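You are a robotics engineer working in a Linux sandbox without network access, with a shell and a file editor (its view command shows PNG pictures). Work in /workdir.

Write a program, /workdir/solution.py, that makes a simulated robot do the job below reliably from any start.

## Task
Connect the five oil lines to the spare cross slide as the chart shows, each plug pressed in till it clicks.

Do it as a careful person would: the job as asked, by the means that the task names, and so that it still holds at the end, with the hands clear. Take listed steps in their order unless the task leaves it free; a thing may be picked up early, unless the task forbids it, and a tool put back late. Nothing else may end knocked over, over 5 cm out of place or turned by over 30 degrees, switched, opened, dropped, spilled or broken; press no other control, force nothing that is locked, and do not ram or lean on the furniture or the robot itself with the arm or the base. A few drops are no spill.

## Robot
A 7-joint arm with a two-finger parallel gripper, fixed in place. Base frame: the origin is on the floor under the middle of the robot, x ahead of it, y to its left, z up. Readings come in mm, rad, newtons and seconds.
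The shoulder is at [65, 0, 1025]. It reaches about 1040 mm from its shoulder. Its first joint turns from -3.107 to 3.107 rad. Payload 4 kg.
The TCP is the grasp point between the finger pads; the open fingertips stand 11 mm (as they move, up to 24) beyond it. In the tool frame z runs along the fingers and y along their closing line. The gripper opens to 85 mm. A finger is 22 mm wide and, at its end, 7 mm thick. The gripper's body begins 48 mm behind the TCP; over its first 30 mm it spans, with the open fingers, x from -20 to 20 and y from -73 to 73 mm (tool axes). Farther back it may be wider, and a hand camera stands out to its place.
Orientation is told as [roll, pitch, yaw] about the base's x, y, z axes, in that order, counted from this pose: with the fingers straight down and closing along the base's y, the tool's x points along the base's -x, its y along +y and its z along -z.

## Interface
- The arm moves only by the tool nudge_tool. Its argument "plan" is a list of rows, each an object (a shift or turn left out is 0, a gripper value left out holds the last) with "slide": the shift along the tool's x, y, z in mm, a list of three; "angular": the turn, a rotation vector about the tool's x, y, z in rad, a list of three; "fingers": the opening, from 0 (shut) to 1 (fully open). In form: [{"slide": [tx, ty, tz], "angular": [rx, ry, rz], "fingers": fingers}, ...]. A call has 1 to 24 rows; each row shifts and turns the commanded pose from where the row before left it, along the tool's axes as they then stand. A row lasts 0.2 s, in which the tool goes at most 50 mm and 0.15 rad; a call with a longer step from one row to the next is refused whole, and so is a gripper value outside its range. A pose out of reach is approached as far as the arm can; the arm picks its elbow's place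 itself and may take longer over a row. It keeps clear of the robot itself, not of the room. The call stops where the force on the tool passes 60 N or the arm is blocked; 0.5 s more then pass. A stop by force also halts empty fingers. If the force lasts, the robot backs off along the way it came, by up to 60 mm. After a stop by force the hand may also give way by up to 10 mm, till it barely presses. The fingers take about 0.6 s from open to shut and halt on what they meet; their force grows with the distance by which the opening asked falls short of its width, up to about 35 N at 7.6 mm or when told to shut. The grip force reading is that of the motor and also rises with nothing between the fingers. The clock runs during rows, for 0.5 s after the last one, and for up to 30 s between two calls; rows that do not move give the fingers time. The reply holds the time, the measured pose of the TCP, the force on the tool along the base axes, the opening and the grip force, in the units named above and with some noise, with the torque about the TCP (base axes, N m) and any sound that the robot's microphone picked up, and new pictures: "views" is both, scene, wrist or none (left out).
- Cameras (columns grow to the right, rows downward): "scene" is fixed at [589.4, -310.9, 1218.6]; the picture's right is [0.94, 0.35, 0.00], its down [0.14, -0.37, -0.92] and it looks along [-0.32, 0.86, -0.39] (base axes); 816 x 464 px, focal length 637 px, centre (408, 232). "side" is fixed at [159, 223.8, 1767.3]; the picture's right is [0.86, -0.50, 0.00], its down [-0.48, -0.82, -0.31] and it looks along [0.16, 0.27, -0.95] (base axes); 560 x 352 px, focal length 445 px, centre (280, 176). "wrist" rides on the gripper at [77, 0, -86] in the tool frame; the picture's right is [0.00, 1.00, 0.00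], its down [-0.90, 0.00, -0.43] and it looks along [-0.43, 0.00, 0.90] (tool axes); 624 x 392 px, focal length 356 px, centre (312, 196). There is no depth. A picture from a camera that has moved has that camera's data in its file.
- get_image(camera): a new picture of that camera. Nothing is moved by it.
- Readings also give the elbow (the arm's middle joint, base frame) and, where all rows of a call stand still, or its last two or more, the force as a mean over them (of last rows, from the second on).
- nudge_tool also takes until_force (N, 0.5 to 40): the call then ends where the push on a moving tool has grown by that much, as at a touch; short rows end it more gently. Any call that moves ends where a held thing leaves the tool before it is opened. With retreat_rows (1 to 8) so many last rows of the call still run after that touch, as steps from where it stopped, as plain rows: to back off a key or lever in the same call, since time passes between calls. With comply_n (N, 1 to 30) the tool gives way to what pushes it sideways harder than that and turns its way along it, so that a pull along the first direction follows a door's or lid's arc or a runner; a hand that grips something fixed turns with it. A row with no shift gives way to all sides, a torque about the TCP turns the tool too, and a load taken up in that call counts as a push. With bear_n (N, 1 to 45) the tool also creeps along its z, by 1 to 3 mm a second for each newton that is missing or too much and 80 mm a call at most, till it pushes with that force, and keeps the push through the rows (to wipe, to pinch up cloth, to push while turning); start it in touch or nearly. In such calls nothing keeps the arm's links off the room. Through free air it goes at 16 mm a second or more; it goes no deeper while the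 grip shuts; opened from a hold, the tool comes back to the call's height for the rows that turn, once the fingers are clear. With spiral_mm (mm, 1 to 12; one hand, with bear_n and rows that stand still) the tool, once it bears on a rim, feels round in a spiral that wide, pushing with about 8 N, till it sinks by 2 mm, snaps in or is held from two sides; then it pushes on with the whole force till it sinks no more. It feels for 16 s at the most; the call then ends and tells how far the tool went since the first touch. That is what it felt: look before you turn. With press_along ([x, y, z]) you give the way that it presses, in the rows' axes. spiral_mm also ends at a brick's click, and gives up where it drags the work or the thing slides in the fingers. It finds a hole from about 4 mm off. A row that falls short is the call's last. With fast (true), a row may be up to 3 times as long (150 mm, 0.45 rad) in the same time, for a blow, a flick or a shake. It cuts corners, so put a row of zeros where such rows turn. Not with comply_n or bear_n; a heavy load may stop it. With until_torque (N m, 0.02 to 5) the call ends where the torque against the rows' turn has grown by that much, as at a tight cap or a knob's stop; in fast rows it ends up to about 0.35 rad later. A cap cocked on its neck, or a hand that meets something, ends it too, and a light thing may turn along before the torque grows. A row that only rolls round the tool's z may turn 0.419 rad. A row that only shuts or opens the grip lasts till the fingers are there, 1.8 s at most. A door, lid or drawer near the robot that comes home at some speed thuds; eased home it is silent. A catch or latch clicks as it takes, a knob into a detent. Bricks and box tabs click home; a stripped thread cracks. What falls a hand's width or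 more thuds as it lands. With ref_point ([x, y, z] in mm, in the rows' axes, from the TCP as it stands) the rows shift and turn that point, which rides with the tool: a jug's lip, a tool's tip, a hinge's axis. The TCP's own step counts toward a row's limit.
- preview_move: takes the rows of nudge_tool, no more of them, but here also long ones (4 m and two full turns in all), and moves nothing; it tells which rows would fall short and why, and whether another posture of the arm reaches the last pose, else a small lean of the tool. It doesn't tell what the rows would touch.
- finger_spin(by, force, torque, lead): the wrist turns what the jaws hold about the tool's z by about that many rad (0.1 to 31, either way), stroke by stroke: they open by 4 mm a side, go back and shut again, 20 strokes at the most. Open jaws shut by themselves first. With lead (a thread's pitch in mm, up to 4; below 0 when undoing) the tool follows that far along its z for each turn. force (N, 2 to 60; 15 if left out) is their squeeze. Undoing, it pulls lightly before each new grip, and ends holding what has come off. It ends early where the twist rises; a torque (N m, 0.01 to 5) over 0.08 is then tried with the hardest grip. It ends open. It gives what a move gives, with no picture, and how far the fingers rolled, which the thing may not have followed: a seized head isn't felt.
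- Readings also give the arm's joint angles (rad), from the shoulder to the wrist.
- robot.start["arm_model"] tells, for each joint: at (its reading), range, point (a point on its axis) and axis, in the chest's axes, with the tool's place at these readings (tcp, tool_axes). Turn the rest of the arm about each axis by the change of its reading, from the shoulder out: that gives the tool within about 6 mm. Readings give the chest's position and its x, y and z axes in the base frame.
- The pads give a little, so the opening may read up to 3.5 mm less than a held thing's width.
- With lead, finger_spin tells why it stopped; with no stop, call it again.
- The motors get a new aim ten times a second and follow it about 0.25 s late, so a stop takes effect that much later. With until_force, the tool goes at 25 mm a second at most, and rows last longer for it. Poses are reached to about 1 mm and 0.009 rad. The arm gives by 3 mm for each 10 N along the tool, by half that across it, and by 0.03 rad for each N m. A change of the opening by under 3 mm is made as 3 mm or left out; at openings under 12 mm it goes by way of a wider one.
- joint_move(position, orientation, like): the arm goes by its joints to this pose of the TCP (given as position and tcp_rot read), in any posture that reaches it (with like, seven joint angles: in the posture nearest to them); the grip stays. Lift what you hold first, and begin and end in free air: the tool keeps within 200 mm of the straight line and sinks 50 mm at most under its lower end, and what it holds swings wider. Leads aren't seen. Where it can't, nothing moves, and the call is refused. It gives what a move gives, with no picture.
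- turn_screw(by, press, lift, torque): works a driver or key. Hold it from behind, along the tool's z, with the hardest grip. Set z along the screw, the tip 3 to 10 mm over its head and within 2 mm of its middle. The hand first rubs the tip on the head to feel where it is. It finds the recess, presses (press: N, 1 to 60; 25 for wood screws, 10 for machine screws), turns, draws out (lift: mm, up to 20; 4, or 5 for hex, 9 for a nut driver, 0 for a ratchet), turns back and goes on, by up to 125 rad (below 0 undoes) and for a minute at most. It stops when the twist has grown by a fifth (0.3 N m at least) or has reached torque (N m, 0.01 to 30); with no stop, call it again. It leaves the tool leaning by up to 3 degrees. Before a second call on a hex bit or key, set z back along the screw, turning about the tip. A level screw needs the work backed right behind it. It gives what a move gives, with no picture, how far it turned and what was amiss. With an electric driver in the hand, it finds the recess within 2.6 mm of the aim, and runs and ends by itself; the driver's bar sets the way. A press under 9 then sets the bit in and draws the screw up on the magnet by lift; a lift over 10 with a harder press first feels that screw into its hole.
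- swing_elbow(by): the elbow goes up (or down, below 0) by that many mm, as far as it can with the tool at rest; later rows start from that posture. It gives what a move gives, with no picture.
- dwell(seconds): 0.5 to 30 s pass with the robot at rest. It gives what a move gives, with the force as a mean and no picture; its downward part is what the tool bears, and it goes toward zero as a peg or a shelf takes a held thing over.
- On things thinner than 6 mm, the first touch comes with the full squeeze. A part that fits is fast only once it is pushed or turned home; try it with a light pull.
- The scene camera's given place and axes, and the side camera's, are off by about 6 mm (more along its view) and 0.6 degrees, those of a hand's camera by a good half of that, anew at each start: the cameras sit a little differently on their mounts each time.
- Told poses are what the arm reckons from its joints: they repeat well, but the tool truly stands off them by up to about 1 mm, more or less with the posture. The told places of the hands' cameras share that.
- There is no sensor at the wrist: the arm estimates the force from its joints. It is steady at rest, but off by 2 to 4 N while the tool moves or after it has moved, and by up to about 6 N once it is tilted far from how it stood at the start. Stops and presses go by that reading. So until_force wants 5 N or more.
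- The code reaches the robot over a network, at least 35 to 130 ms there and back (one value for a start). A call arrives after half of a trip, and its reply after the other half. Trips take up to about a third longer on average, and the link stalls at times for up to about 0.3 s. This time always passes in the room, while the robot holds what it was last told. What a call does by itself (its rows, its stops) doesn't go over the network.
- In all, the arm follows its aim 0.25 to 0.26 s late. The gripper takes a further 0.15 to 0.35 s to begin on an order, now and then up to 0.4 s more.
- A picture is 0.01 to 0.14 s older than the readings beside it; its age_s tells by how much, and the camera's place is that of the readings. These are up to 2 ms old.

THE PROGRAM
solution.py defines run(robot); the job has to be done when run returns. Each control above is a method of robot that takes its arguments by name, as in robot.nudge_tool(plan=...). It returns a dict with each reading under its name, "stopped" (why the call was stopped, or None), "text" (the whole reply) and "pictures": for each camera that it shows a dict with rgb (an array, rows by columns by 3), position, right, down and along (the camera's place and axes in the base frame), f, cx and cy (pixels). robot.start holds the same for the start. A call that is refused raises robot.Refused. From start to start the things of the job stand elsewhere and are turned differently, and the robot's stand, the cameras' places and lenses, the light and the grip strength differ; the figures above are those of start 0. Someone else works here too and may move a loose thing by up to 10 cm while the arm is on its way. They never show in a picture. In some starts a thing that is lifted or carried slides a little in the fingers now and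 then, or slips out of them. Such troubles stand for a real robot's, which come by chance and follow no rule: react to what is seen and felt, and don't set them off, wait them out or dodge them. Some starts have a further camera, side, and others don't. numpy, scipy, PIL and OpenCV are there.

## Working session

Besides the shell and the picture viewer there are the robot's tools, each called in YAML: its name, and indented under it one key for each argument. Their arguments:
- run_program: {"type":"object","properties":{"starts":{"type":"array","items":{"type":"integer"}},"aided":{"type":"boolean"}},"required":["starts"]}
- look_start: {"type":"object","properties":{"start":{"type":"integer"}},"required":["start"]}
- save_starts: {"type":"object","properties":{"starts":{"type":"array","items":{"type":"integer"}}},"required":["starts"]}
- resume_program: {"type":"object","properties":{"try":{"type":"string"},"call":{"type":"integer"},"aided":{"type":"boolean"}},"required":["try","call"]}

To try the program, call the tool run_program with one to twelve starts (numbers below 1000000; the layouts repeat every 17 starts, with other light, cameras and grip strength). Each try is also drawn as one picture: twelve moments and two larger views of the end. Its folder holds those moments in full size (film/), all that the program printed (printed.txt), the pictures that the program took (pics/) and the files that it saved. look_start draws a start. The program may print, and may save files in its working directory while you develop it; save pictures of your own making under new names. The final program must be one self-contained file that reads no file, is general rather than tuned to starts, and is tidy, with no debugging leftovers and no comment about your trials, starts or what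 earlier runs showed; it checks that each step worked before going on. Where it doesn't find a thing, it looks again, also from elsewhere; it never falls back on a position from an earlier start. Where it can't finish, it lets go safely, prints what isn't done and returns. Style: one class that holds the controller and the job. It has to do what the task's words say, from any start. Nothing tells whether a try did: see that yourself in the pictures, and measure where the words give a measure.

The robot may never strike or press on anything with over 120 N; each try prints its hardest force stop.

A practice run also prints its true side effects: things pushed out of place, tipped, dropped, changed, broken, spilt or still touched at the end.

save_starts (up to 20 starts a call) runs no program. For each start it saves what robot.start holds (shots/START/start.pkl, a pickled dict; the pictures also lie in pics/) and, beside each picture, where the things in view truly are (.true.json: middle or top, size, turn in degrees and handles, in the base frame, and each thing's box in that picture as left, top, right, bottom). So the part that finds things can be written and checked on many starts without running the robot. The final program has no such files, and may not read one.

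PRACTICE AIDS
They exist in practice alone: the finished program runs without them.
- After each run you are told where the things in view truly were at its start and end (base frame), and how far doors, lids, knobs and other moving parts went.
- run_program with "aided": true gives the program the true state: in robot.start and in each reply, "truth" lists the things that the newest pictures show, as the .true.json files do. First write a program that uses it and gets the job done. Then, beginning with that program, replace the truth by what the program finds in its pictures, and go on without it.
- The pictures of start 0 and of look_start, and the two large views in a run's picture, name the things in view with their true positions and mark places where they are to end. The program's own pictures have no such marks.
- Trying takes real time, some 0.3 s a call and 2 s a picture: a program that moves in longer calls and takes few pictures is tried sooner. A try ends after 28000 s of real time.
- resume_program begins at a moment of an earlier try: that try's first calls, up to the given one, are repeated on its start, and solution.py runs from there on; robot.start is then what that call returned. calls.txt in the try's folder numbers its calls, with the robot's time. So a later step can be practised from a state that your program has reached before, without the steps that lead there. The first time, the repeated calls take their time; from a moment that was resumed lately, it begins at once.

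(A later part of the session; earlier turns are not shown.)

```bash
cd /workdir && cat parts/40_plan.py
```

```text
    # ------------------------------------------------------------ obstacles

    def fixed_points(self):
        """Points along the edges of the blocks, the sockets and the seated plugs."""
        points = []
        for u0, u1, v0, v1, top in BLOCKS:
            corners = np.array([(u0, v0, top), (u1, v0, top), (u1, v1, top), (u0, v1, top), (u0, v0, top)])
            points += [np.linspace(a, b, int(abs(b - a).max() / 5) + 2) for a, b in zip(corners, corners[1:])]
        ring = level(np.arange(8) * np.pi / 4)
        for port, place in PORTS.items():
            rings = [(10, 0)] + [(9.3, 9), (9.3, 18), (9.3, 28), (3, 36)] * (port in self.seated)
            points += [(*place, RIM + height) + radius * ring for radius, height in rings]
        return self.origin + np.concatenate(points) @ self.plate_axes.T

    def arch_points(self):
        """Points along the arches in which the finished lines stand, and up from other seated plugs."""
        t = np.linspace(0, 1, 30)[:, None]
        points = [np.zeros((0, 3))]
        for ports in (self.lines or {}).values():
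            ends = [self.rim(port) + (BODY + BOOT) * UP for port in ports if port in self.seated]
            if len(ends) == 2:
                points.append(ends[0] + (ends[1] - ends[0]) * t * t * (3 - 2 * t) + 460 * t * (1 - t) * UP)
            elif ends:
                points.append(ends[0] + 50 * t[::4] * UP)
        return np.concatenate(points)

    def loose_points(self, views, near):
        """For each colour, points in the loose things round a place: along each line of sight to that
        colour, the middle of the lowest stretch that shows it in the other views too."""
        heights = self.origin[2] + np.arange(0, 150, 1.5)
        clouds = {}
        for colour in COLOURS:
            masks = [(self.paint(view, colour, np.linalg.norm(near - view.place)) > 0.45).astype(np.uint8)
                     for view in views]
            cloud = [np.zeros((0, 3))]
            for view, mask in zip(views, masks):
                rays = on_plane(view, 2 * np.argwhere(mask[::2, ::2])[:, None, ::-1], heights[:, None])
                rays = rays[np.linalg.norm((rays[:, 20] - near)[:, :2], axis=1) < 170]
                agreed = np.all([sample(other_mask, project(other, rays)) for other, other_mask in zip(views, masks)], 0)
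                lowest = agreed & (np.diff(agreed.astype(int), prepend=0).clip(0).cumsum(1) == 1)
                found = lowest.any(1)
                cloud.append((rays * lowest[..., None]).sum(1)[found] / lowest.sum(1)[found, None])
            cloud = np.concatenate(cloud)
            if colour == 'white':
                cloud = cloud[self.behind_chart(cloud) < -12]
            clouds[colour] = cloud[cloud[:, 2] - self.origin[2] > 1.1 * (self.ground(cloud, -3) - self.origin[2]) - 5]
        return clouds

    def hazard(self, pos, rot, opening, loose=()):
        """For each tool pose, the risk of meeting something: 0 if clear, 1 if brushing, 10 if blocked."""
        boxes = hand_boxes(opening)
        corners = np.array([corner for low, high in boxes[1:] for corner in product(*zip(low, high))])
        corners = pos[:, None] + np.concatenate([corners, corners * [1, -1, 1]]) @ np.swapaxes(rot, 1, 2)
        room = np.minimum((corners[..., 2] - self.ground(corners)).min(1),
                          box_distances(boxes[1:], pos, rot, self.fixed_points()).min(1))
        risk = 10 * (room < 0.5) + np.exp(-np.maximum(room, 0) / 1.5)
        if self.chart_stand is not None:
            foot, right, top = self.on_sheet(self.chart_stand[None], np.array([[0, 0], [1, 0], [0, 1]]))[0]
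            across, behind = right - foot, np.cross(right - foot, foot - top)
            outside = np.max([abs((corners - foot) @ across) - SHEET_WIDTH / 2, -(corners - foot) @ behind,
                              corners[..., 2] - foot[2] - SHEET_HEIGHT * np.cos(SHEET_LEAN)], 0)
            risk += 10 * (outside.min(1) < 4) + 3 * ramp(outside.min(1), 15, 4)
        near = box_distances(boxes, pos, rot, self.arch_points())
        risk += 2 * ramp(near[:, :3].min(1), 12, 0) + 2 * ramp(near[:, 3:].min(1), 10, -25)
        risk += 4 * ramp(near[:, CAMERA_BOX], 20, 0)  # the camera's bracket would hook under an arch
        if len(loose):
            near = box_distances(boxes, pos, rot, loose, ignored=3)
            risk += (2.5 * np.exp(-np.maximum(near[:, :3].min(1), -1) / 1.5)
                     + 1.5 * ramp(near[:, 3:].min(1), 3, -15))
        return risk

    # ------------------------------------------------------------- planning

    @staticmethod
    def beside(scene, part):
        """The scene's loose points but those of this part, a plug or a piece of line, and next to it."""
        kept = []
        for colour, points in scene.loose.items():
            along = np.clip((points - part.centre) @ part.stem, -BOOT - 20, TIP)
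            gaps = points - part.centre - along[:, None] * part.stem
            if colour == scene.colour:  # seen from above, a thing's own points scatter most in height
                own = np.where(abs(along) < BODY + 6, part.radius + 7.5, 10)
                kept.append(points[np.linalg.norm(gaps * (1, 1, 0.7), axis=1) > own])
            else:
                kept.append(points[np.linalg.norm(gaps, axis=1) > part.radius - 2.5])
        return np.concatenate(kept)

    def pick_options(self, scene, part):
        """The best way to take a plug, or to pinch a piece of line, for each tilt and flip of the hand."""
        loose = self.beside(scene, part)
        heading, dip = azimuth_of(part.stem), -np.arcsin(part.stem[2])
        if part.lying:
            rolls = [0] + [-0.35, 0.35] * (part.pinch and part.radius > 5)
        else:
            rolls = [0, -0.5, 0.5] + [-1, 1, -1.6, 1.6, -2.3, 2.3, 3.1] * int(abs(dip) > 0.8)
        if part.pinch:
            tilts, skews = (45, 65, 85, 125), (0, -0.5, 0.5, -0.9, 0.9)
            depths = [(min(part.radius - 0.5, 5.0) if part.lying else 5.0, 0)]
            openings = [(2 * part.radius + play, 0) for play in (15, 8, 25)]
        else:
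            tilts, skews = (35, 45, 55, 65, 75, 85), (0,)
            depths, openings = ((6.3, 0), (4.0, 1.8)), ((33, 0), (25, 0), (29, -3.2), (29, 3.2))
        options = []
        for tilt, flip in product(np.radians(tilts), (1, -1)):
            ways = []
            for roll, skew, (depth, weak), (opening, aside) in product(rolls, skews, depths, openings):
                grasp = make_grasp(tilt, flip, depth - 14 * abs(roll) * part.lying)
                pos, rot = tool_poses(grasp, part.centre, [heading + skew, dip, roll])
                approach = pos + aside * rot[:, 1] - np.array([[0], [40], [100]]) * rot[:, 2]
                rots = np.array([rot] * 3)
                risk = ((self.hazard(approach, rots, opening, loose) + self.strain(approach, rots)).max() + weak
                        + 1.5 * np.exp((abs(aside) + part.radius + 7 * abs(skew) - opening / 2) / 2)
                        + (0.3 + 3 * part.lying) * abs(roll) + abs(skew))
                ways.append(SimpleNamespace(**vars(grasp), pos=approach[0], rot=rot, opening=opening, risk=risk))
                if risk < 0.45 + part.pinch:
                    break
            options.append(min(ways, key=lambda way: way.risk))
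            options[-1].risk += self.random.uniform(0, min(0.5 * self.tried.total(), 2))
        options = [option for option in options if option.risk < 10]
        for option in options:
            option.risk += (0.3 + self.tried['missed']) * max(option.risk - 2.5, 0)
        return [(part, option) for option in options]

    def piece_at(self, place, way, slack=0):
        """A piece of line to pinch. The slack is the length from there to the middle of its loose plug."""
        floor = self.ground(place)
        lying = place[2] < floor + 7
        if lying:
            place, way = np.r_[place[:2], floor + 3], level(azimuth_of(way))
        return SimpleNamespace(centre=place, stem=way, lying=lying, radius=2.5, pinch=True, slack=slack)

    def line_from(self, anchor, points):
        """The trace of a line from its seated plug on."""
        return list(follow(points, self.rim(anchor) + (BODY + BOOT) * UP, UP, LINE_LENGTH - 20))

    def pieces_near_plugs(self, scene, anchor):
        """Pieces of the scene's line by which a loose plug can be moved, even one that is hidden,
        and the plugs themselves as things that may be pinched askew."""
        points = scene.loose[scene.colour]
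        pieces = [self.piece_at(place, -way, BOOT + distance) for plug in scene.plugs
                  for distance, place, way in follow(points, plug.centre - BOOT * plug.stem, -plug.stem, 125)]
        if anchor and len(pieces) < 6:
            pieces += [self.piece_at(place, way, LINE_LENGTH + BOOT - distance)
                       for distance, place, way in self.line_from(anchor, points) if distance > 130]
        return pieces[1::2] + [SimpleNamespace(**{**vars(plug), 'pinch': True}) for plug in scene.plugs]

    def entry_options(self, grasp, port):
        """For each heading from which the hand could press the plug into the port: (risk, heading)."""
        headings = azimuth_of(self.plate_axes[:, 0]) + np.radians(np.arange(0, 360, 15))
        risks = []
        for out, height in ((0, 0), (0, 20), (35, 25), (70, 30)):
            centres = self.rim(port) + (BODY + height) * UP + out * level(headings)
            poses = tool_poses(grasp, centres, np.c_[headings, np.tile([np.pi / 2, 0], (len(headings), 1))])
            mast = ramp(self.posture(*poses)[:, 0], MAST_AZIMUTH - 0.3, MAST_AZIMUTH)
            risks.append(self.hazard(*poses, 24) + self.strain(*poses) + 3 * mast + self.drift(*poses))
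        return [(risk, heading) for risk, heading in zip(np.max(risks, 0), headings) if risk < 10]

    def clearance(self, points):
        """How high over the bench a dangling plug has to be at each of these points."""
        arches = np.r_[self.arch_points(), [self.origin]]
        near = np.linalg.norm(points[..., None, :2] - arches[:, :2], axis=-1) < 28
        chart = np.clip(1.7 * (self.behind_chart(points) + 35), 0, SHEET_HEIGHT)
        return np.maximum(np.maximum(self.ground(points, 20), (near * arches[:, 2]).max(-1)) - self.origin[2], chart)

    def awkwardness(self, spots, headings, scatter=0.25):
        """From 0 to 1, how hard it would be to pick up plugs that lie at these spots, roughly so headed."""
        poses = [tool_poses(make_grasp(0.8, 1, 4.0), spots, np.outer(headings + skew, [1, 0, 0]))
                 for skew in (-scatter, scatter)]
        return np.mean([ramp(self.hazard(*pose, 30) + self.strain(*pose), 1, 6) for pose in poses], 0)

    def landing_options(self, port, colour):
        """For each direction from the port in which the line's other plug could rest: (risk, direction)."""
        directions = azimuth_of(self.plate_axes[:, 0]) + np.radians(np.arange(0, 360, 15))
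        tracks = self.at(*PORTS[port], LYING_HEIGHT) + level(directions)[:, None] * np.arange(30, LANDING + 1, 10)[:, None]
        heights = self.clearance(tracks)
        risks = (3 * (heights[:, :9] > RIM + 10).any(1) + 6 * (heights[:, 11:] > 0).mean(1)
                 + 6 * ramp(self.local(tracks)[:, -1, 1], -15, -100))
        risks += 1.2 * (self.awkwardness(tracks[:, 14], directions) + self.awkwardness(tracks[:, 19], directions))
        empty = np.array([self.rim(other)[:2] for other in PORTS if other not in self.seated | {port}] + [(0, 0)])
        risks += ramp(np.linalg.norm(tracks[:, :, None, :2] - empty, axis=-1).min((1, 2)), 45, 20)
        for other, points in self.clutter.items():
            if other != colour and len(points):
                gaps = np.linalg.norm(tracks[:, 12:24, None, :2] - points[:, :2], axis=-1)
                risks += 2 * ramp(gaps.min(2), 50, 10).mean(1)
        return 0.5 * risks + 0.25 * (np.roll(risks, 1) + np.roll(risks, -1)), directions

    def hanging_routes(self, choice, start, end):
        """Routes that lift a line clear, set its other plug down beside the plate and draw it in.
        Each comes with a flaw: unless the boot points along the trail on the way down, the line loops
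        round the far side of the port and drags its plug up to the plate."""
        plug, rim, away = choice.part, self.rim(choice.port), level(choice.direction)
        sides = 175 * np.sign(self.local(np.array([plug.centre, rim + LANDING * away]))[:, 0])
        lanes = [[]] + [[self.at(u, v) for u in sides] for v in (-45, 150) if sides[0] != sides[1]]
        askew = wrap(choice.direction + np.pi - choice.heading)
        for lane, early, straighten, lean in product(lanes, (0, 0.5, 1), (0.8, 0.4, 0), (0.8, 0.4)):
            track = np.array([plug.centre - 90 * plug.stem, *lane, rim + LANDING * away])
            track[:, 2] = self.origin[2] + self.clearance(np.linspace(track[:-1], track[1:], 25)[2:]).max()
            route = [(plug.centre + 35 * UP, start)]
            for spot, share in zip(track, np.linspace(early, 1, len(track))):
                attitude = self.outward(spot, start[2] + share * (end[2] + straighten * askew - start[2]), lean)
                overhang = 60 * rotation_of(attitude) @ choice.grasp.stem
                route.append((spot + overhang + HANGING * UP, attitude))
            overhang -= (overhang @ away) * away + overhang * UP
            for distance, height, share, spun in ((LANDING - 20, 140, 0.15, 0), (120, 75, 0.6, 0.35),
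                                                  (30, 50, 0.9, 0.9), (0, HOVER, 1, 1)):
                route.append((rim + distance * away + height * UP + (1 - share ** 2) * overhang,
                              attitude + (share, share, spun) * (end - attitude)))
            yield 3 * ramp((1 - straighten) * abs(askew), 0.5, 1.8), route

    def lead_out(self, choice, start, lifted):
        """The beginning of a route. After a snag it leads out along the knob, off which a line then slips."""
        hooked = self.tried['snagged'] and self.local(lifted)[0] > 100
        return [(lifted, start)] + [(self.at(215, 100, 35), start)] * bool(hooked)

    def leashed_routes(self, choice, start, end):
        """Routes to a port for a plug whose line is held at its other end. They come in from the side,
        so as not to push an overhanging line down, or from above once a line has been clamped.
        After a snag they go so high that the line lifts off what it lies round."""
        plug, anchor, goal = choice.part, self.rim(choice.anchor), self.rim(choice.port) + HOVER * UP
        lead = self.lead_out(choice, start, plug.centre + 30 * UP + 15 * level(azimuth_of(anchor - plug.centre)))
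        entries = [goal] + [goal + 60 * level(choice.heading + skew) for skew in (0, -0.8, 0.8)]
        for height, entry, share, bias in product((70, 120, 175, 225), entries, (0.15, 0.5, 0.85), (0, 0.6)):
            middle = (lead[-1][0] + anchor) / 2 * (1, 1, 0) + (self.origin[2] + RIM + height) * UP
            over = entry * (1, 1, 0) + (self.origin[2] + RIM + min(height, 175)) * UP
            attitude = start + share * (end - start)
            attitude += bias * (self.outward(middle, attitude[2]) - attitude)
            flaw = (4 * (self.tried['snagged'] % 3 > 0) * ramp(height, 225, 120)
                    + 1.5 * ((entry is goal) != self.tried['clamped'] % 2))
            yield flaw, [*lead, (middle, attitude), (over, end + (height > 150) * 0.5 * (attitude - end)),
                         (entry + 2 * UP, end), (goal, end)]

    def aside_routes(self, choice, start, end):
        """Routes that lift a plug, or let it dangle from a pinched piece of line, and lay it down elsewhere."""
        part, spot = choice.part, choice.spot
        lead = self.lead_out(choice, start, part.centre + 25 * UP)
        back = 0.5 * part.slack * level(choice.direction)
        goal = spot - back + 0.5 * part.slack * UP
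        goal[2] = max(goal[2], self.ground(goal, 25) + 3 * LYING_HEIGHT * bool(part.slack))
        for inward, share, bias in product((0.2, 0.45, 0.7), (0.2, 0.5, 0.8), (0, 0.6)):
            middle = (lead[-1][0] + spot) / 2
            if choice.anchor:
                middle += inward * (self.rim(choice.anchor) - middle)
            middle[2] = self.origin[2] + part.slack + 30 + self.clearance(
                np.linspace([part.centre + part.slack * part.stem, middle], [middle, spot], 12)).max(initial=0) * 0.7
            attitude = start + share * (end - start)
            attitude += bias * (self.outward(middle, attitude[2]) - attitude)
            yield 0, [*lead, (middle, attitude), (spot + (part.slack + 25) * UP, end), (goal, end)]

    @staticmethod
    def sideways_routes(choice, start, end):
        """The route that draws a pinched piece of line a little to one side."""
        yield 0, [(choice.part.centre + 6 * UP, start), (choice.spot + 10 * UP, end), (choice.spot, end)]

    @staticmethod
    def path_along(route):
        """Plug centres and tool rotations, in at most 23 steps, along a route of (centre, attitude)."""
        nodes = np.reshape(route, (-1, 6))
        lengths = (np.linalg.norm(np.diff(nodes, axis=0).reshape(-1, 2, 3), axis=2) / (50, 0.3)).max(1)
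        counts = 1 + (lengths * min(1, (24 - len(nodes)) / lengths.sum())).astype(int)
        path = np.concatenate([np.linspace(a, b, n + 1)[1:] for a, b, n in zip(nodes, nodes[1:], counts)])
        return path[:, :3], rotation_of(path[:, 3:])

    def ways_in(self, picks, scene, port, anchor):
        """Combinations of plug, grasp, the hand's heading at the port and the way that the line trails.
        A line keeps the U in which it lay: with that bend turned toward the trail, it curls up."""
        entries = {}
        risks, directions = (self.landing_options(port, scene.colour) if anchor is None else
                             (np.zeros(1), azimuth_of(self.rim(anchor) - self.rim(port))[None]))
        for plug, grasp in picks:
            key = grasp.tilt, grasp.flip
            entries[key] = entries.get(key) or self.entry_options(grasp, port)
            habit = 0.4 * abs(grasp.tilt - 0.85) + 0.2 * (grasp.flip < 0)
            bend = np.sign(sum(np.cross(plug.stem, other.centre - plug.centre)[2] for other in scene.plugs))
            for risk, heading in entries[key]:
                askew = wrap(directions + np.pi - heading)
                curl = (bend * askew if bend else abs(askew)) * (anchor is None)
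                trailing = (risks + 1.5 * ramp(abs(askew), 1.1, 2.6)
                            + 2.5 * ramp(curl, 0.2, 0.7) * ramp(curl, 3.1, 2.2))
                yield SimpleNamespace(
                    part=plug, grasp=grasp, port=port, anchor=anchor, heading=heading,
                    final=tool_poses(grasp, 0, [heading, np.pi / 2, 0])[1], direction=directions[np.argmin(trailing)],
                    routes=self.leashed_routes if anchor else self.hanging_routes,
                    cost=grasp.risk + risk + trailing.min() + habit)

    def staleness(self, spots):
        """A cost for each of these spots that is near one that was tried before."""
        gaps = np.linalg.norm((spots[:, None] - np.reshape(self.spots, (-1, 3)))[..., :2], axis=-1)
        return 1.5 * ramp(gaps, 60, 30).sum(1)

    def ways_aside(self, picks, scene, anchor):
        """Combinations of plug or piece of line, grasp and a better place on the bench for the plug."""
        others = np.concatenate([points[points[:, 2] < self.origin[2] + 25]
                                 for clouds in (scene.loose, self.clutter)
                                 for colour, points in clouds.items() if colour != scene.colour] + [[(0, 0, 0)] * 8])
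        others = cKDTree(others[:, :2])
        if anchor:
            landing = np.tile(self.landing_options(anchor, scene.colour), 2)
        for part, grasp in picks:
            if anchor:
                risks, directions = landing
                radii = np.minimum(np.repeat([190, 145], len(risks) // 2), 305 - 1.2 * part.slack)
                spots = self.at(*PORTS[anchor], LYING_HEIGHT + 1) + radii[:, None] * level(directions)
                risks = risks + ramp(self.ground(spots, 40), self.origin[2], self.origin[2] + 1)
            else:
                side = np.sign(self.local(part.centre)[0])
                spots = np.array([self.at(side * u, v, LYING_HEIGHT + 1) for u in (250, 330, 410) for v in (20, 100)])
                directions = azimuth_of(spots - part.centre)
                risks = ramp(np.linalg.norm(spots - part.centre, axis=1), 130, 70)
            moved = np.linalg.norm(spots - part.centre - part.slack * part.stem, axis=1)
            risks = (risks + 3 * (self.ground(spots, 10) > self.origin[2]) + self.staleness(spots)
                     + 3 * ramp(others.query(spots[:, :2], [8])[0][:, 0], 70, 30))
            for i, skew in product(np.argsort(risks + 2 * ramp(moved, 60, 25))[:6], (0, -0.7, 0.7)):
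                heading = directions[[i]] + skew
                pos, rot = tool_poses(grasp, spots[[i]] + 0.5 * part.slack * UP, np.outer(heading, [1, 0, 0]))
                change = moved[i] + 60 * abs(wrap(heading[0] - azimuth_of(part.stem)))
                yield SimpleNamespace(
                    part=part, grasp=grasp, port=None, anchor=anchor, spot=spots[i], final=rot[0],
                    direction=heading[0], routes=self.aside_routes,
                    cost=(grasp.risk + risks[i] + self.hazard(pos, rot, 30)[0] + self.strain(pos, rot)[0]
                          + 3 * self.awkwardness(spots[[i]], heading, 0.5)[0] + 4 * ramp(change, 60, 25)
                          + 0.7 * abs(skew) + DETOUR + part.pinch + part.slack / 100))

    def ways_off_socket(self, scene, port, crossing, way):
        """Combinations of piece of line, grasp and a shift that takes the line off a socket."""
        points = scene.loose[scene.colour]
        empty = np.array([self.rim(other) for other in PORTS if other not in self.seated])
        normal = level(azimuth_of(way) + np.pi / 2)
        traced = [(0, crossing, way)] + [step for sense in (-1, 1)
                                         for step in list(follow(points, crossing, sense * way, 60))[1::2]]
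        for distance, place, direction in traced:
            for (part, grasp), side in product(self.pick_options(scene, self.piece_at(place, direction)), (-1, 1)):
                shift = side * (30 + 0.3 * distance + 8 * min(self.tried['cleared'], 3)) * normal
                spot = part.centre + shift
                spot[2] = max(spot[2] - 8, self.ground(spot, 16) + 8)
                stretch = sum(np.linalg.norm(spot - self.rim(end)) - np.linalg.norm(place - self.rim(end))
                              for end in self.lines[scene.colour] if end in self.seated)
                pos = (spot - grasp.rot @ grasp.centre)[None]
                yield SimpleNamespace(
                    part=part, grasp=grasp, port=None, anchor=None, spot=spot, final=grasp.rot,
                    routes=self.sideways_routes,
                    cost=(grasp.risk + self.hazard(pos, grasp.rot[None], 13)[0] + distance / 40 + ramp(stretch, 10, 60)
                          + 2 * ramp(np.linalg.norm(crossing + shift - empty, axis=1).min(), 25, 12)
                          - 0.1 * side * (crossing - self.rim(port)) @ normal + self.staleness(spot[None])[0]))

    def drafts(self, choice):
        """The arm's possible paths for a choice, with costs that leave out the obstacles on the way."""
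        grasp = choice.grasp
        start, final = attitude_of(grasp.rot), attitude_of(choice.final)
        spin = wrap(final[2] - start[2])
        for spin in [spin] + [spin - 2 * np.pi * np.sign(spin)] * int(abs(spin) > 2):
            for flaw, route in choice.routes(choice, start, np.array([*final[:2], start[2] + spin])):
                centres, rot = self.path_along([(choice.part.centre, start), *route])
                pos, stems = centres - rot @ grasp.centre, rot @ grasp.stem
                joints, margin = self.best_posture(np.r_[[grasp.pos], pos], np.r_[[grasp.rot], rot])
                cost = (choice.cost + 3 * ramp(margin, 0.3, -0.2) + 0.15 * abs(spin) + self.strain(pos, rot).max()
                        + self.drift(pos, rot).max() + np.linalg.norm(np.diff(centres, axis=0), axis=1).sum() / 600
                        + flaw)
                if choice.anchor:
                    stiff = 25 if choice.part.slack else 55
                    span = np.linalg.norm(centres - stiff * stems - self.rim(choice.anchor) - 70 * UP, axis=1)
                    free = LINE_LENGTH - 55 - stiff - choice.part.slack + 2 * BOOT * bool(choice.part.slack)
                    cost += 10 * ramp(span[1:].max() - max(span[0], free), 0, 50)
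                if margin > -0.3:
                    yield SimpleNamespace(**{**vars(choice), 'cost': cost}, spin=spin, pos=pos, rot=rot,
                                          tips=centres + TIP * stems, joints=joints)

    def strand_gap(self, tips):
        """How near a plug's stem comes, on its way, to the other lines that were seen round the port."""
        track = np.linspace(tips[:-1], tips[1:], 8).reshape(-1, 3) + 5 * UP
        if len(self.strands) < 4:
            return np.inf
        return cKDTree(self.strands).query(track, [4])[0].min()

    def safest(self, choices):
        """The best plan for each grasp and sense of turning."""
        choices = sorted(choices, key=lambda choice: choice.cost)[:60]
        drafts = [draft for choice in choices for draft in self.drafts(choice)]
        best, daring = {}, 12 + self.tried['aside'] + self.tried['missed']
        for plan in sorted(drafts, key=lambda draft: draft.cost)[:400]:
            kind = id(plan.grasp), plan.spin > 0
            limit = best[kind].cost if kind in best else daring + DETOUR * (plan.port is None)
            if plan.cost < limit:
                tips = plan.tips[1:-1]
                arches = np.linalg.norm(tips[:, None] - self.arch_points(), axis=2).min(initial=99)
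                plan.cost += 0.7 * self.hazard(plan.pos[1:-1], plan.rot[1:-1], 19).max()
                if not plan.part.pinch:
                    plan.cost += ramp(arches, 25, 5) + 5 * (tips[:, 2] < self.ground(tips, 12) + 6).any()
                    plan.cost += 3 * ramp(self.strand_gap(plan.tips), 16, 6)
                if plan.cost < limit:
                    best[kind] = plan
        return sorted(best.values(), key=lambda plan: plan.cost)

    def plans(self, scene, port, anchor):
        """Ways to take one of the scene's plugs to the port, or else to a better place, safest first.
        The anchor is the port that holds the line's other end, or None."""
        picks = [pick for plug in scene.plugs for pick in self.pick_options(scene, plug)]
        plans = self.safest(self.ways_in(picks, scene, port, anchor))
        if plans and (plans[0].cost < DETOUR + 2 if anchor else plans[0].grasp.risk < 3):
            return plans
        pinches = [pick for piece in self.pieces_near_plugs(scene, anchor) for pick in self.pick_options(scene, piece)]
        asides = [plan for ways in (picks, pinches) for plan in self.safest(self.ways_aside(ways, scene, anchor))]
        onward = plans[0].cost - plans[0].grasp.risk if plans else DETOUR
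        for plan in asides:
            plan.cost += (0.4 * onward if anchor else onward - DETOUR) + 1.2 * self.tried['aside']
        return sorted(plans + asides, key=lambda plan: plan.cost)
```

```bash
cd /workdir && cat parts/10_arm.py parts/90_dbg.py parts/95_run.txt; cat dv.py t22.py
```

```text
class OilLineJob:
    """The arm's controller, the picture analysis and the job itself."""

    def __init__(self, robot):
        self.robot = robot
        self.clicked = self.popped = False
        self.note(robot.start)
        model = robot.start['arm_model']
        self.shoulder = robot.start['chest position'] + np.array(
            [*model['point'][0][:2], model['point'][1][2]])
        self.limits = np.array(model['range'])
        self.random = np.random.default_rng(0)
        self.mount_error = np.zeros(6)
        self.origin = np.array([0.0, 0.0, BENCH_GUESS])
        self.plate_axes = np.eye(3)
        self.chart_stand = None
        self.lines = None
        self.seated = set()
        self.expected = {}
        self.clutter = {}
        self.strands = np.zeros((0, 3))
        self.tried = Counter()  # how the attempts at the present port have ended
        self.spots = []  # where things have been laid aside in those attempts

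    # ------------------------------------------------------------------ arm

    def note(self, reply):
        """Keeps a reply's readings and tells whether its call ran to the end."""
        self.reply = reply
        self.pos = np.array(reply['position'], float)
        self.rot = Rotation.from_euler('xyz', reply['tcp_rot']).as_matrix() @ TOOL_DOWN
        self.joints = np.array(reply['joint angles'], float)
        self.force = np.array(reply['contact_force'], float)
        heard = str(reply.get('heard'))
        self.clicked |= 'snap' in heard or 'click' in heard
        self.popped |= 'pop' in heard
        return not reply['stopped'] and not any(key.startswith('out of reach') for key in reply)

    def rows_through(self, poses, step, angle):
        """Rows that lead from the present pose through these (position, rotation) pairs."""
        rows, pos, rot = [], self.pos, self.rot
        for goal, goal_rot in poses:
            spin = Rotation.from_matrix(rot.T @ goal_rot).as_rotvec()
            count = int(max(np.linalg.norm(goal - pos) / step, np.linalg.norm(spin) / angle)) + 1
            for i in range(count):
                slide = (goal - pos) @ rot @ turn(spin * i / count) / count
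                rows.append({'slide': slide.tolist(), 'angular': (spin / count).tolist()})
            pos, rot = goal, goal_rot
        return rows

    def send(self, rows, **options):
        return self.note(self.robot.nudge_tool(plan=rows, **options))

    def move(self, *poses, step=40.0, angle=0.14, opening=None, **options):
        """Goes through the poses; on a long way, it keeps the elbow from drifting toward the mast."""
        rows = self.rows_through(poses, step, angle)
        if opening is not None:
            rows[0]['fingers'] = opening / 85
        while rows:
            if len(rows) > 2 and self.joints[0] > MAST_AZIMUTH and self.joints[2] > 0.2:
                self.note(self.robot.swing_elbow(by=200))
            count = 8 if self.joints[0] > MAST_AZIMUTH - 0.5 else 16
            if not self.send(rows[:count], **options):
                return False
            rows = rows[count:]
        return True

    def shift(self, offset, step=20.0, **options):
        return self.move((self.pos + offset, self.rot), step=step, **options)

    def set_fingers(self, opening):
        if abs(self.reply['opening'] - opening) > 1:
            self.send([{'fingers': min(opening / 85, 1.0)}])

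    def in_reach(self, *poses):
        try:
            preview = self.robot.preview_move(plan=self.rows_through(poses, 4000.0, 7.0))
        except self.robot.Refused:
            return False
        return 'every row is in reach' in preview['text']

    def glide(self, pos, rot, steady=False, **options):
        """Goes straight to a pose if the whole way is in reach and clear; tells whether it did.
        To be steady, the arm has to be in its best posture already and the wrist has to stay bent."""
        share = np.linspace(0, 1, 13)[:, None]
        way = (self.pos + share * (pos - self.pos),
               self.rot @ turn(share * Rotation.from_matrix(self.rot.T @ rot).as_rotvec()))
        joints, margin = self.best_posture(*way)
        if steady and (abs(joints - self.joints).max() > 0.6 or self.drift(*way).max() > 0.5):
            return False
        way = way[0][1:], way[1][1:]
        return (margin > 0.08 and self.hazard(*way, 85).max() < 0.5
                and self.in_reach(*zip(*way)) and self.move((pos, rot), **options))

    def posture(self, pos, rot):
        """Joint angles, elbow up and wrist pitched forward, for tool poses of any batch shape."""
        tool_x, tool_z = rot[..., 0], rot[..., 2]
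        wrist = pos - WRIST_TO_TCP * tool_z - self.shoulder
        azimuth, span = azimuth_of(wrist), np.linalg.norm(wrist, axis=-1)
        elbow = np.arccos(np.clip((span ** 2 - UPPER_ARM ** 2 - FOREARM ** 2)
                                  / (2 * UPPER_ARM * FOREARM), -1, 1))
        lean = np.arccos(wrist[..., 2] / span) - np.arctan2(
            FOREARM * np.sin(elbow), UPPER_ARM + FOREARM * np.cos(elbow))
        forearm = (level(azimuth) * np.sin(lean + elbow)[..., None]
                   + UP * np.cos(lean + elbow)[..., None])
        side = level(azimuth + np.pi / 2)
        hinge = unit(np.cross(forearm, tool_z) + 1e-6 * side)
        roll = -np.arctan2(dot(np.cross(side, hinge), forearm), dot(side, hinge))
        pitch = np.arccos(np.clip(dot(forearm, tool_z), -1, 1))
        rest_x = np.cross(tool_z, hinge)
        spin = -np.arctan2(dot(np.cross(rest_x, tool_x), tool_z), dot(rest_x, tool_x))
        return np.stack([azimuth, lean, 0 * lean, elbow, roll, pitch, spin], -1)

    def strain(self, pos, rot):
        """For each tool pose, 0 if the arm takes it with ease, up to 10 if it cannot."""
        joints = self.posture(pos, rot)
        room = np.min([joints[:, 3] - 0.33, *(self.limits[[1, 3, 5], 1] - joints[:, [1, 3, 5]]).T], 0)
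        return 10 * ramp(room, 0.2, 0.05) ** 2

    def drift(self, pos, rot):
        """For each tool pose, from 0 to 1, the risk that a straight wrist drags the elbow to the mast."""
        joints = self.posture(pos, rot)
        return ramp(joints[:, 5], 0.45, 0.2) * ramp(joints[:, 0], 0.2, 0.8)

    def best_posture(self, pos, rot):
        """Start joints for a path of poses, and the margin that it keeps from the joints' limits."""
        path = self.posture(pos, rot)
        best = None
        for flip in (0, 1):
            joints = path.copy()
            joints[:, 5] *= 1 - 2 * flip
            joints[:, [4, 6]] = np.unwrap(wrap(path[:, [4, 6]] + np.pi * flip), axis=0)
            margin = np.minimum(joints - self.limits[:, 0], self.limits[:, 1] - joints).min(0)
            rank = margin.min() + 0.05 * margin[[4, 6]].min()
            if best is None or rank > best[0]:
                best = rank, joints[0], margin.min()
        return best[1:]

    def outward(self, point, spin, lean=0.8):
        """The attitude in which the hand leans away from the shoulder at this point, to reach far."""
        return lean * level(azimuth_of(point - self.shoulder) - np.pi / 2) + spin * UP

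    def overhead(self, pos, rot):
        """A pose in reach, over or near this one, from which the hand can swing over all on the bench."""
        attitude = attitude_of(rot)
        for share in (0, 0.3, 0.6, 1):
            rot = rotation_of(attitude + share * (self.outward(pos, attitude[2]) - attitude))
            wrist = pos - WRIST_TO_TCP * rot[:, 2] - self.shoulder
            wrist[2] = max(wrist[2], self.origin[2] + 270 + WRIST_TO_TCP - self.shoulder[2])
            wrist[:2] *= min(1, np.sqrt(700 ** 2 - min(wrist[2], 650) ** 2) / np.hypot(*wrist[:2]))
            high = self.shoulder + wrist + WRIST_TO_TCP * rot[:, 2]
            if self.strain(high[None], rot[None])[0] == 0:
                break
        return high, rot

    def rise(self):
        high, rot = self.overhead(self.pos, self.rot)
        if high[2] - self.pos[2] > 15:
            self.move((high, rot), step=35.0)

    def swing_to(self, pos, rot, joints):
        """Goes by the joints to a pose high over the bench; tells whether it got there."""
        angles = Rotation.from_matrix(rot @ TOOL_DOWN).as_euler('xyz')
        try:
            return self.note(self.robot.joint_move(
                position=pos.tolist(), orientation=angles.tolist(), like=joints.tolist()))
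        except self.robot.Refused:
            return False

    def go_home(self):
        """Brings the hand upright in front of the robot, away from its mast."""
        self.rise()
        if self.joints[0] > MAST_AZIMUTH:
            back = turn(-0.5 * UP)
            self.glide(self.shoulder + back @ (self.pos - self.shoulder), back @ self.rot)
        azimuth = min(azimuth_of(self.pos - self.shoulder), 1.1)
        home = self.shoulder + 430 * level(azimuth) + 60 * UP
        upright = turn(UP * (azimuth + np.pi)) @ TOOL_DOWN
        return self.swing_to(home, upright, self.posture(home, upright)) or self.glide(home, upright)

    def travel(self, pos, rot, joints=None):
        """Takes the empty hand to a pose from above, in a posture near the given joints."""
        over = self.overhead(pos, rot)
        if joints is None:
            joints = self.best_posture(over[0][None], over[1][None])[0]
        self.rise()
        arrived = self.swing_to(*over, joints) or (
            self.go_home() and (self.swing_to(*over, joints) or self.glide(*over)))
        return arrived and self.move((pos, rot), step=35.0)



import pickle, time, traceback
class Spy:
    def __init__(s, robot): s.r = robot; s.start = robot.start; s.Refused = robot.Refused; s.log = []; s.n = 0; s.npic=0
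    def __getattr__(s, name):
        def call(**kw):
            try: r = getattr(s.r, name)(**kw)
            except s.Refused as e: print('   ! REFUSED', s.n, name, str(e)[:60]); raise
            s.n += name != 'preview_move'; s.last = r
            if name not in ('preview_move', 'get_image'): s.log.append((s.n, name, len(kw.get('plan', ())), r['joint angles'], r['position'], r['tcp_rot'], (r.get('stopped') or '')[:90], [f.name for f in traceback.extract_stack()[-7:-1]]))
            if name == 'get_image': s.npic += 1; s.pic = r
            if name != 'preview_move' and name != 'get_image':
                short = [k for k in r if k.startswith('out of')]
                if (r.get('stopped') and 'it sank' not in r['stopped']) or short or r.get('heard') not in (None, 'snap'): print('   !', s.n, name, r.get('heard') or '', (r.get('stopped') or '')[:70], 'SHORT' if short else '', r['position'], r['contact_force'], np.round(r['joint angles'], 1) if short or 'blocked' in str(r.get('stopped')) else '')
            return r
        return call
class Dbg(OilLineJob):
    count = 0
    def truth(s, colour): return [s.local(np.array(t['centre'])).round() for t in (s.robot.pic.get('truth') or []) if t['name'] == colour + ' plug']
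    def state(s): return {k: getattr(s, k) for k in ('origin', 'plate_axes', 'mount_error', 'chart_stand', 'lines', 'seated', 'expected', 'clutter', 'strands', 'tried', 'spots', 'shoulder', 'limits')}
    def pack(s, v): return {**vars(v), 'image': (np.clip(v.image, 0, 1.27) * 200).astype(np.uint8)}
    def connect_plug(s, colour, port, anchor):
        s.now = colour, port; print(f'# {s.robot.n} t={s.reply["clock"]:.0f} {colour}->{port}'); pickle.dump(s.state(), open(f'state_{s.robot.n}.pkl', 'wb'))
        super().connect_plug(colour, port, anchor)
    def inspect(s, colour, near, anchor):
        sc = super().inspect(colour, near, anchor)
        pickle.dump(dict(state=s.state(), views=[s.pack(v) for v in sc.views], colour=colour, near=near, anchor=anchor, truth=s.robot.pic.get('truth')), open(f'scene_{s.robot.n}.pkl', 'wb'))
        print(f'  {s.robot.n} saw', *[f'{s.local(p.centre).round()} h{np.degrees(wrap(azimuth_of(p.stem) + np.pi / 4)):.0f} d{np.degrees(-np.arcsin(p.stem[2])):.0f} s{p.score:.2f}' for p in sc.plugs], 'true', *s.truth(colour))
        return sc
    def pick(s, scene, plans):
        t = time.process_time(); p = super().pick(scene, plans); q = p or (plans[0] if plans else None); d = lambda a: round(np.degrees(wrap(a + np.pi / 4)))
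        if q: print(f'  {s.robot.n} pick {"ok" if p else "FAILED"} #{[i for i, x in enumerate(plans) if x is q][0]} cost {q.cost:.1f} risk {q.grasp.risk:.1f} {"" if q.port else "ASIDE "}{f"PINCH {q.part.slack:.0f} {s.local(q.part.centre).round()}>{s.local(q.spot).round()} " if q.part.pinch else ""}tilt {np.degrees(q.grasp.tilt):.0f}/{q.grasp.flip} head {d(getattr(q, "heading", -np.pi / 4))} trail {d(getattr(q, "direction", -np.pi / 4))} spin {np.degrees(q.spin):.0f} top {q.pos[:, 2].max() - s.origin[2]:.0f} open {s.reply["opening"]}')
        else: print('  NO PLAN')
        return p
    def probe(s, tag, *more):
        T = [t['centre'] for t in s.robot.get_image(camera='scene').get('truth') or [] if t['name'] == s.now[0] + ' plug' and np.linalg.norm(t['centre'] - s.rim(s.now[1])) < 30] if s.robot.start.get('truth') else []
        print(f' {tag}', *more, *(['click'] if s.clicked and tag == 'press' else []), *[f'z{t[2] - 801:.0f}' for t in T], end='\n' if tag == 'left' else ';')
    def line_on_socket(s, port, own, certain):
        keep = []; lr = s.look_round; s.look_round = lambda t: keep.append(lr(t)) or keep[0]; n = s.robot.n; st = pickle.dumps(s.state())
        r = super().line_on_socket(port, own, certain); del s.look_round
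        if keep: open(f'state_{n}.pkl', 'wb').write(st); pickle.dump(dict(state=s.state(), views=[s.pack(v) for v in keep[0]], colour=own, port=port, truth=s.robot.pic.get('truth')), open(f'sock_{s.robot.n}.pkl', 'wb'))
        if r: print(f'# {n} CLEAR {port} of {r[0].colour}')
        return r
    def empty_ports(s):
        keep = []; lr = s.look_round; s.look_round = lambda t: keep.append(lr(t)) or keep[-1]; r = super().empty_ports(); del s.look_round
        pickle.dump(dict(state=s.state(), views=[s.pack(v) for v in keep[0]], truth=s.robot.pic.get('truth')), open('final.pkl', 'wb'))
        print('EMPTY', r, 'TRUE', *[f'{p}:{next((int(t[2] - 60) for t in s.truth(c) if np.hypot(*(t[:2] - PORTS[p])) < 5), None)}' for c, ps in s.lines.items() for p in ps])
        return r
    def feel_into_bore(s, hover, rot):
        s.snapshot(); T = [t for t in s.robot.pic.get('truth') or [] if t['name'] == s.now[0] + ' plug' and np.linalg.norm(t['centre'] - s.rim(s.now[1]) - 40 * UP) < 25]
        if T: print(f'   tilt {T[0].get("tilt")}', end='')
        r = super().feel_into_bore(hover, rot)
        if r is None: print(' NOT IN')
        return r
def debug(robot):
    np.set_printoptions(suppress=True, precision=1, linewidth=170); return Dbg(Spy(robot))


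def run(robot):
    job = OilLineJob(robot)
    try:
        job.work()
    except (RuntimeError, ValueError, robot.Refused) as error:
        print('Stopped:', error)
    job.finish()
import pickle,glob,os,sys,json,time
from PIL import Image
from mont import mont
exec(open('job.py').read())
np.set_printoptions(suppress=True,linewidth=170,precision=2)
START=pickle.load(open('shots/0/start.pkl','rb'))
def job(d=None):
    J=OilLineJob(SimpleNamespace(start=START))
    if d: J.origin=d['origin']; J.plate_axes=d['axes']; J.mount_error=d['mount']
    return J
def surveys():
    for f in sorted(glob.glob('runs/01[34]_*/survey.pkl')):
        d=pickle.load(open(f,'rb')); J=job(d)
        for v in d['views']: v['view']=J.remounted(J.view_of(v['pic']),J.mount_error)
        d['name']=f.split('/')[1]; yield J,d
def true_plugs(truth,colour):
    return [(np.array(t['centre'],float),level(np.radians(t['yaw']+90.))) for t in truth if t['name']==colour+' plug']
def u8(im): return (np.clip(im,0,1)*255).astype(np.uint8)
def zoom(view,P,r=40,k=3):
    c=project(view,P).round().astype(int); im=Image.fromarray(u8(view.image)).crop((c[0]-r,c[1]-r,c[0]+r,c[1]+r)); return im.resize((2*r*k,2*r*k),Image.BICUBIC)
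def overlay(view,plugs,P,r=60,k=3,maps=None,pts=None):
    c=project(view,P).round().astype(int)
    img=view.image if maps is None else np.dstack([maps[...,0],maps[...,1],view.image.mean(2)*.6])
    im=np.array(Image.fromarray(u8(img)).crop((c[0]-r,c[1]-r,c[0]+r,c[1]+r)).resize((int(2*r*k),int(2*r*k)),Image.BICUBIC))
    f=lambda X:tuple((((project(view,X)-c+r+.5)*k-.5)).round().astype(int).tolist())
    for X in (pts if pts is not None else []): cv2.circle(im,f(X),0,(0,255,255),-1)
    for p in plugs:
        n=unit(np.cross(p.stem,p.centre-view.place)); Q=[p.centre+a*p.stem+b*n for a,b in((-22,0),(-14,0),(-14,8.8),(14,8.8),(14,3),(27,3),(27,-3),(14,-3),(14,-8.8),(-14,-8.8),(-14,0))]
        cv2.polylines(im,[np.array([f(q) for q in Q])],False,(255,0,255),1); cv2.putText(im,f'{100*p.score:.0f}',f(p.centre),0,.4,(0,255,255))
    return Image.fromarray(im)
if os.path.exists('tmp/m1.png'): os.remove('tmp/m1.png')
CHART={'red': '1B', 'blue': '2A', 'yellow': '3E', 'green': '4D', 'white': '5C'}
dd=lambda a: round(np.degrees(wrap(a+np.pi/4)))
def rundir(n,start=None): return sorted(glob.glob(f'runs/{n:03d}_start{"*" if start is None else start}'))[0]
def scene(n,call,start=None):
    d=pickle.load(open(f'{rundir(n,start)}/scene_{call}.pkl','rb')); J=job(); vars(J).update(d['state'])
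    views=[SimpleNamespace(**{**v,'image':v['image'].astype(np.float32)/200}) for v in d['views']]; it=iter(views)
    J.look=lambda *a,**k: next(it)
    return J,J.inspect(d['colour'],d['near'],d['anchor']),d
def pics(run,start):
    """wrist views of a run as (name, view)"""
    J=job(); st=sorted(glob.glob(f'{rundir(run,start)}/state_*.pkl'),key=lambda f:int(f.split('_')[-1][:-4])); vars(J).update(pickle.load(open(st[-1],'rb'))); out=[]
    for f in sorted(glob.glob(f'{rundir(run,start)}/pics/*_wrist.png')):
        m=json.load(open(f[:-3]+'json')); m=m.get('camera',m) if isinstance(m.get('camera'),dict) else m
        out.append((f.split('/')[-1][:3],f,m))
    return J,out
def load_view(J,f,m): return J.remounted(J.view_of({**m,'rgb':np.array(Image.open(f).convert('RGB'))}),J.mount_error)
def grid(ims,cols,path='tmp/m1.png'):
    w=max(i.width for i in ims); h=max(i.height for i in ims); im=Image.new('RGB',(w*cols,h*((len(ims)+cols-1)//cols)))
    for n,i in enumerate(ims): im.paste(i,(n%cols*w,n//cols*h))
    im.save(path)
from dv import *
def show(J,pl,n=3):
    for q in pl[:n]: print(f'   cost {q.cost:.1f} risk {q.grasp.risk:.1f} {q.port} tilt {np.degrees(q.grasp.tilt):.0f}/{q.grasp.flip} head {dd(getattr(q,"heading",-np.pi/4))} trail {dd(getattr(q,"direction",-np.pi/4))} spin {np.degrees(q.spin):.0f} top {q.pos[:, 2].max() - J.origin[2]:.0f}',*([q.part.slack,q.part.lying,J.local(q.part.centre).round(),J.local(q.spot).round()] if not q.port else []))
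if __name__=='__main__':
  for a in sys.argv[1:]:
    run,st,call,port=a.split(':'); J,sc,d=scene(int(run),int(call),int(st)); t=time.time(); pl=J.plans(sc,port,d['anchor']); print(a,round(time.time()-t,1),'s'); show(J,pl)
```

```bash
cd /workdir && cat > tmp/st.py <<'E'
import re,glob
rows=[]
for d in sorted(glob.glob('runs/03[3-9]_*')+glob.glob('runs/04*_*')):
    t=open(d+'/printed.txt').read()
    for b in re.split(r'(?=# \d+ )',t):
        m=re.match(r'# \d+ t=\d+ (\w+)->(\w)',b)
        if not m or ' press ' not in b: continue
        s=b[b.index(' press '):]; s=re.sub(r'\s+',' ',s)
        s=re.sub(r' ! \d+ .*?\] \[.*?\]','!',s)
        p=re.match(r' press (\S+) \[ ?(\S+) +(\S+) +(\S+?) ?\]( click)?( z-?\d+)?;(.*?) eased (\S+)( z-?\d+)?;(.*)',s)
        if not p: print('??',d,s[:100]); continue
        lz=re.search(r'left z(-?\d+)',s)
        rows.append((d[5:],m[2],float(p[1]),float(p[4]),bool(p[5]),float(p[8]),lz and int(lz[1]),'shoulder' in s,p[10][:200]))
import collections
print(len(rows))
direct=[r for r in rows if not r[7]]
print('direct',len(direct))
c=collections.defaultdict(list)
for r in direct: c[r[6]].append((r[5],r[3],r[2]))
for k,v in c.items():
    print('left',k,len(v),sorted(collections.Counter(x[0] for x in v).items()))
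    if k not in(0,): print(v)
print('force for direct z0',sorted(collections.Counter(round(x[1]/3)*3 for x in c[0]).items()))
for r in rows:
    if r[7] and (r[6]!=0 or 'DRAWN' in r[8]): print(r)
E
python tmp/st.py
```

```text
442
direct 302
left None 13 [(-0.3, 1), (-0.2, 1), (-0.1, 7), (0.0, 4)]
[(-0.1, 26.0, 12.1), (0.0, 26.0, 6.1), (-0.1, 29.0, 8.2), (0.0, 27.0, 0.6), (-0.1, 26.0, 8.8), (-0.3, 30.0, 10.5), (0.0, 27.0, 6.5), (-0.1, 29.0, 8.9), (-0.1, 26.0, 7.4), (-0.1, 28.0, 10.1), (-0.2, 27.0, 9.4), (0.0, 28.0, 7.3), (-0.1, 26.0, 4.9)]
left 0 287 [(-0.3, 2), (-0.2, 13), (-0.1, 119), (0.0, 138), (0.1, 14), (0.2, 1)]
left 2 2 [(0.3, 1), (0.5, 1)]
[(0.5, 26.0, 3.6), (0.3, 26.0, 4.0)]
force for direct z0 [(9, 14), (12, 48), (15, 73), (18, 64), (21, 61), (24, 24), (27, 3)]
('033_start102', 'C', 6.0, 28.0, False, 0.2, None, True, ' wiggle 8; shoulder 5.0 press 8.0 [-2. -3. 55.] z1; eased 0.7 z2; again 3.8; DRAWN z2; line near socket yellow 267 [ 1.2 5.3 31.5] ')
('033_start102', '2', 5.2, 27.0, True, 0.2, 1, True, ' shoulder 3.9! [1.7 1. 0.2 2. 1.7 1. 0.2] again 2.7; left z1! [ 1.7 0.3 0.4 2. 0.4 0.4 -0.5] ')
('033_start106', 'B', 12.2, 26.0, False, -0.2, None, True, ' wiggle 9; shoulder -6.8 press -3.6 [ 0. -0. 0.] z1; eased 0.2 z1; again -6.8; DRAWN z2;')
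('033_start111', '5', 6.1, 29.0, False, 0.2, 3, True, ' wiggle 9; shoulder 2.1 press 5.8 [-0. -3. 28.] click z2; eased 1.6 z3; again 2.4; left z3 ')
('033_start111', '2', 4.4, 9.0, True, 0.0, None, True, '! shoulder -6.7 left ')
('033_start111', '2', 4.2, 23.0, True, 0.0, None, True, ' shoulder 10.5! again 4.3; DRAWN z0;! line near socket white 133 [-5.5 -0.3 24.4] ')
('034_start121', 'C', 8.4, 28.0, False, -0.1, 1, True, ' shoulder 5.1 press 6.6 [-0. 0. 10.] click z1; eased 0.0 z1; again 1.4; left z1 ')
('034_start127', '4', 0.1, 26.0, False, 0.0, None, True, ' shoulder 2.1 press 4.4 [-1. -1. 40.] click z0; eased 0.9 z0; again 1.6; DRAWN z2;! ')
('034_start127', '4', 6.2, 29.0, False, -0.1, None, True, ' shoulder 2.9 press 6.6 [-1. -2. 42.] click z1; eased 0.2 z2; again 2.0; DRAWN z2;! ')
('034_start127', '2', 9.5, 29.0, False, -0.1, 3, True, ' shoulder 6.4 press 5.8 [-1. 0. 18.] click z0; eased 1.0 z1; again 4.4; left z3 ')
('035_start136', 'B', -4.0, 17.0, True, -0.1, None, True, ' shoulder 2.2 DRAWN z0;! [ 0.8 1. -0.1 1. -0.4 1. -1.4]!! ')
('035_start140', 'E', 12.5, 27.0, False, -0.1, None, True, ' shoulder -5.1 press -2.1 [ 0. -0. -0.]; eased 0.0; press -4.8 [-1. 0. 0.]; eased 0.0; again -6.2; DRAWN;')
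('041_start153', 'E', 11.0, 28.0, False, -0.1, None, True, ' shoulder 9.4! [ 1. 0.9 -0.1 2.2 2.6 1.2 0.1] press 10.6 [-3. -5. 22.] z6; eased 0.4 z6; again 6.2; DRAWN z5;! ')
('041_start153', '3', 12.1, 28.0, False, 0.1, None, True, ' shoulder -7.3 press -4.3 [-0. -0. -0.]; eased 0.2; press -6.2 [ 0. 0. -0.]; eased 0.2; again -7.7; DRAWN;')
('041_start156', 'C', 9.4, 28.0, False, -0.4, 3, True, ' shoulder 4.2 press 4.8 [-4. -2. 35.] click z1; eased 1.6 z3; press 5.0 [-1. -3. 21.] z2; eased 0.3 z2; again 1.4; left z3 ')
('041_start161', '4', 6.5, 26.0, False, 0.3, 1, True, ' shoulder 2.1 press 4.5 [ 0. -1. 30.] click z0; eased 0.3 z0; press 4.4 [-1. -1. 25.] z0; eased 0.1 z0; again 0.5; left z1 line near socket yellow 32 [-1.8 0.3 -2.2] line near socket green 44 [-4.1 8.')
('041_start161', 'C', 13.6, 27.0, False, 0.0, None, True, ' shoulder -5.7 press -2.8 [-0. 1. 0.]; eased 0.2; press -5.3 [-1. -0. 1.]; eased -1.0; again -7.3; DRAWN;')
('041_start167', 'C', 5.3, 28.0, False, 0.4, None, True, ' shoulder 4.6 press 8.4 [-2. -4. 27.] click z2; eased 1.6 z3; press 8.3 [-2. -3. 22.] z2; eased -0.3 z2; again 4.2; DRAWN z3;! line near socket yellow 220 [-0.3 -4. 31.1] ')
```

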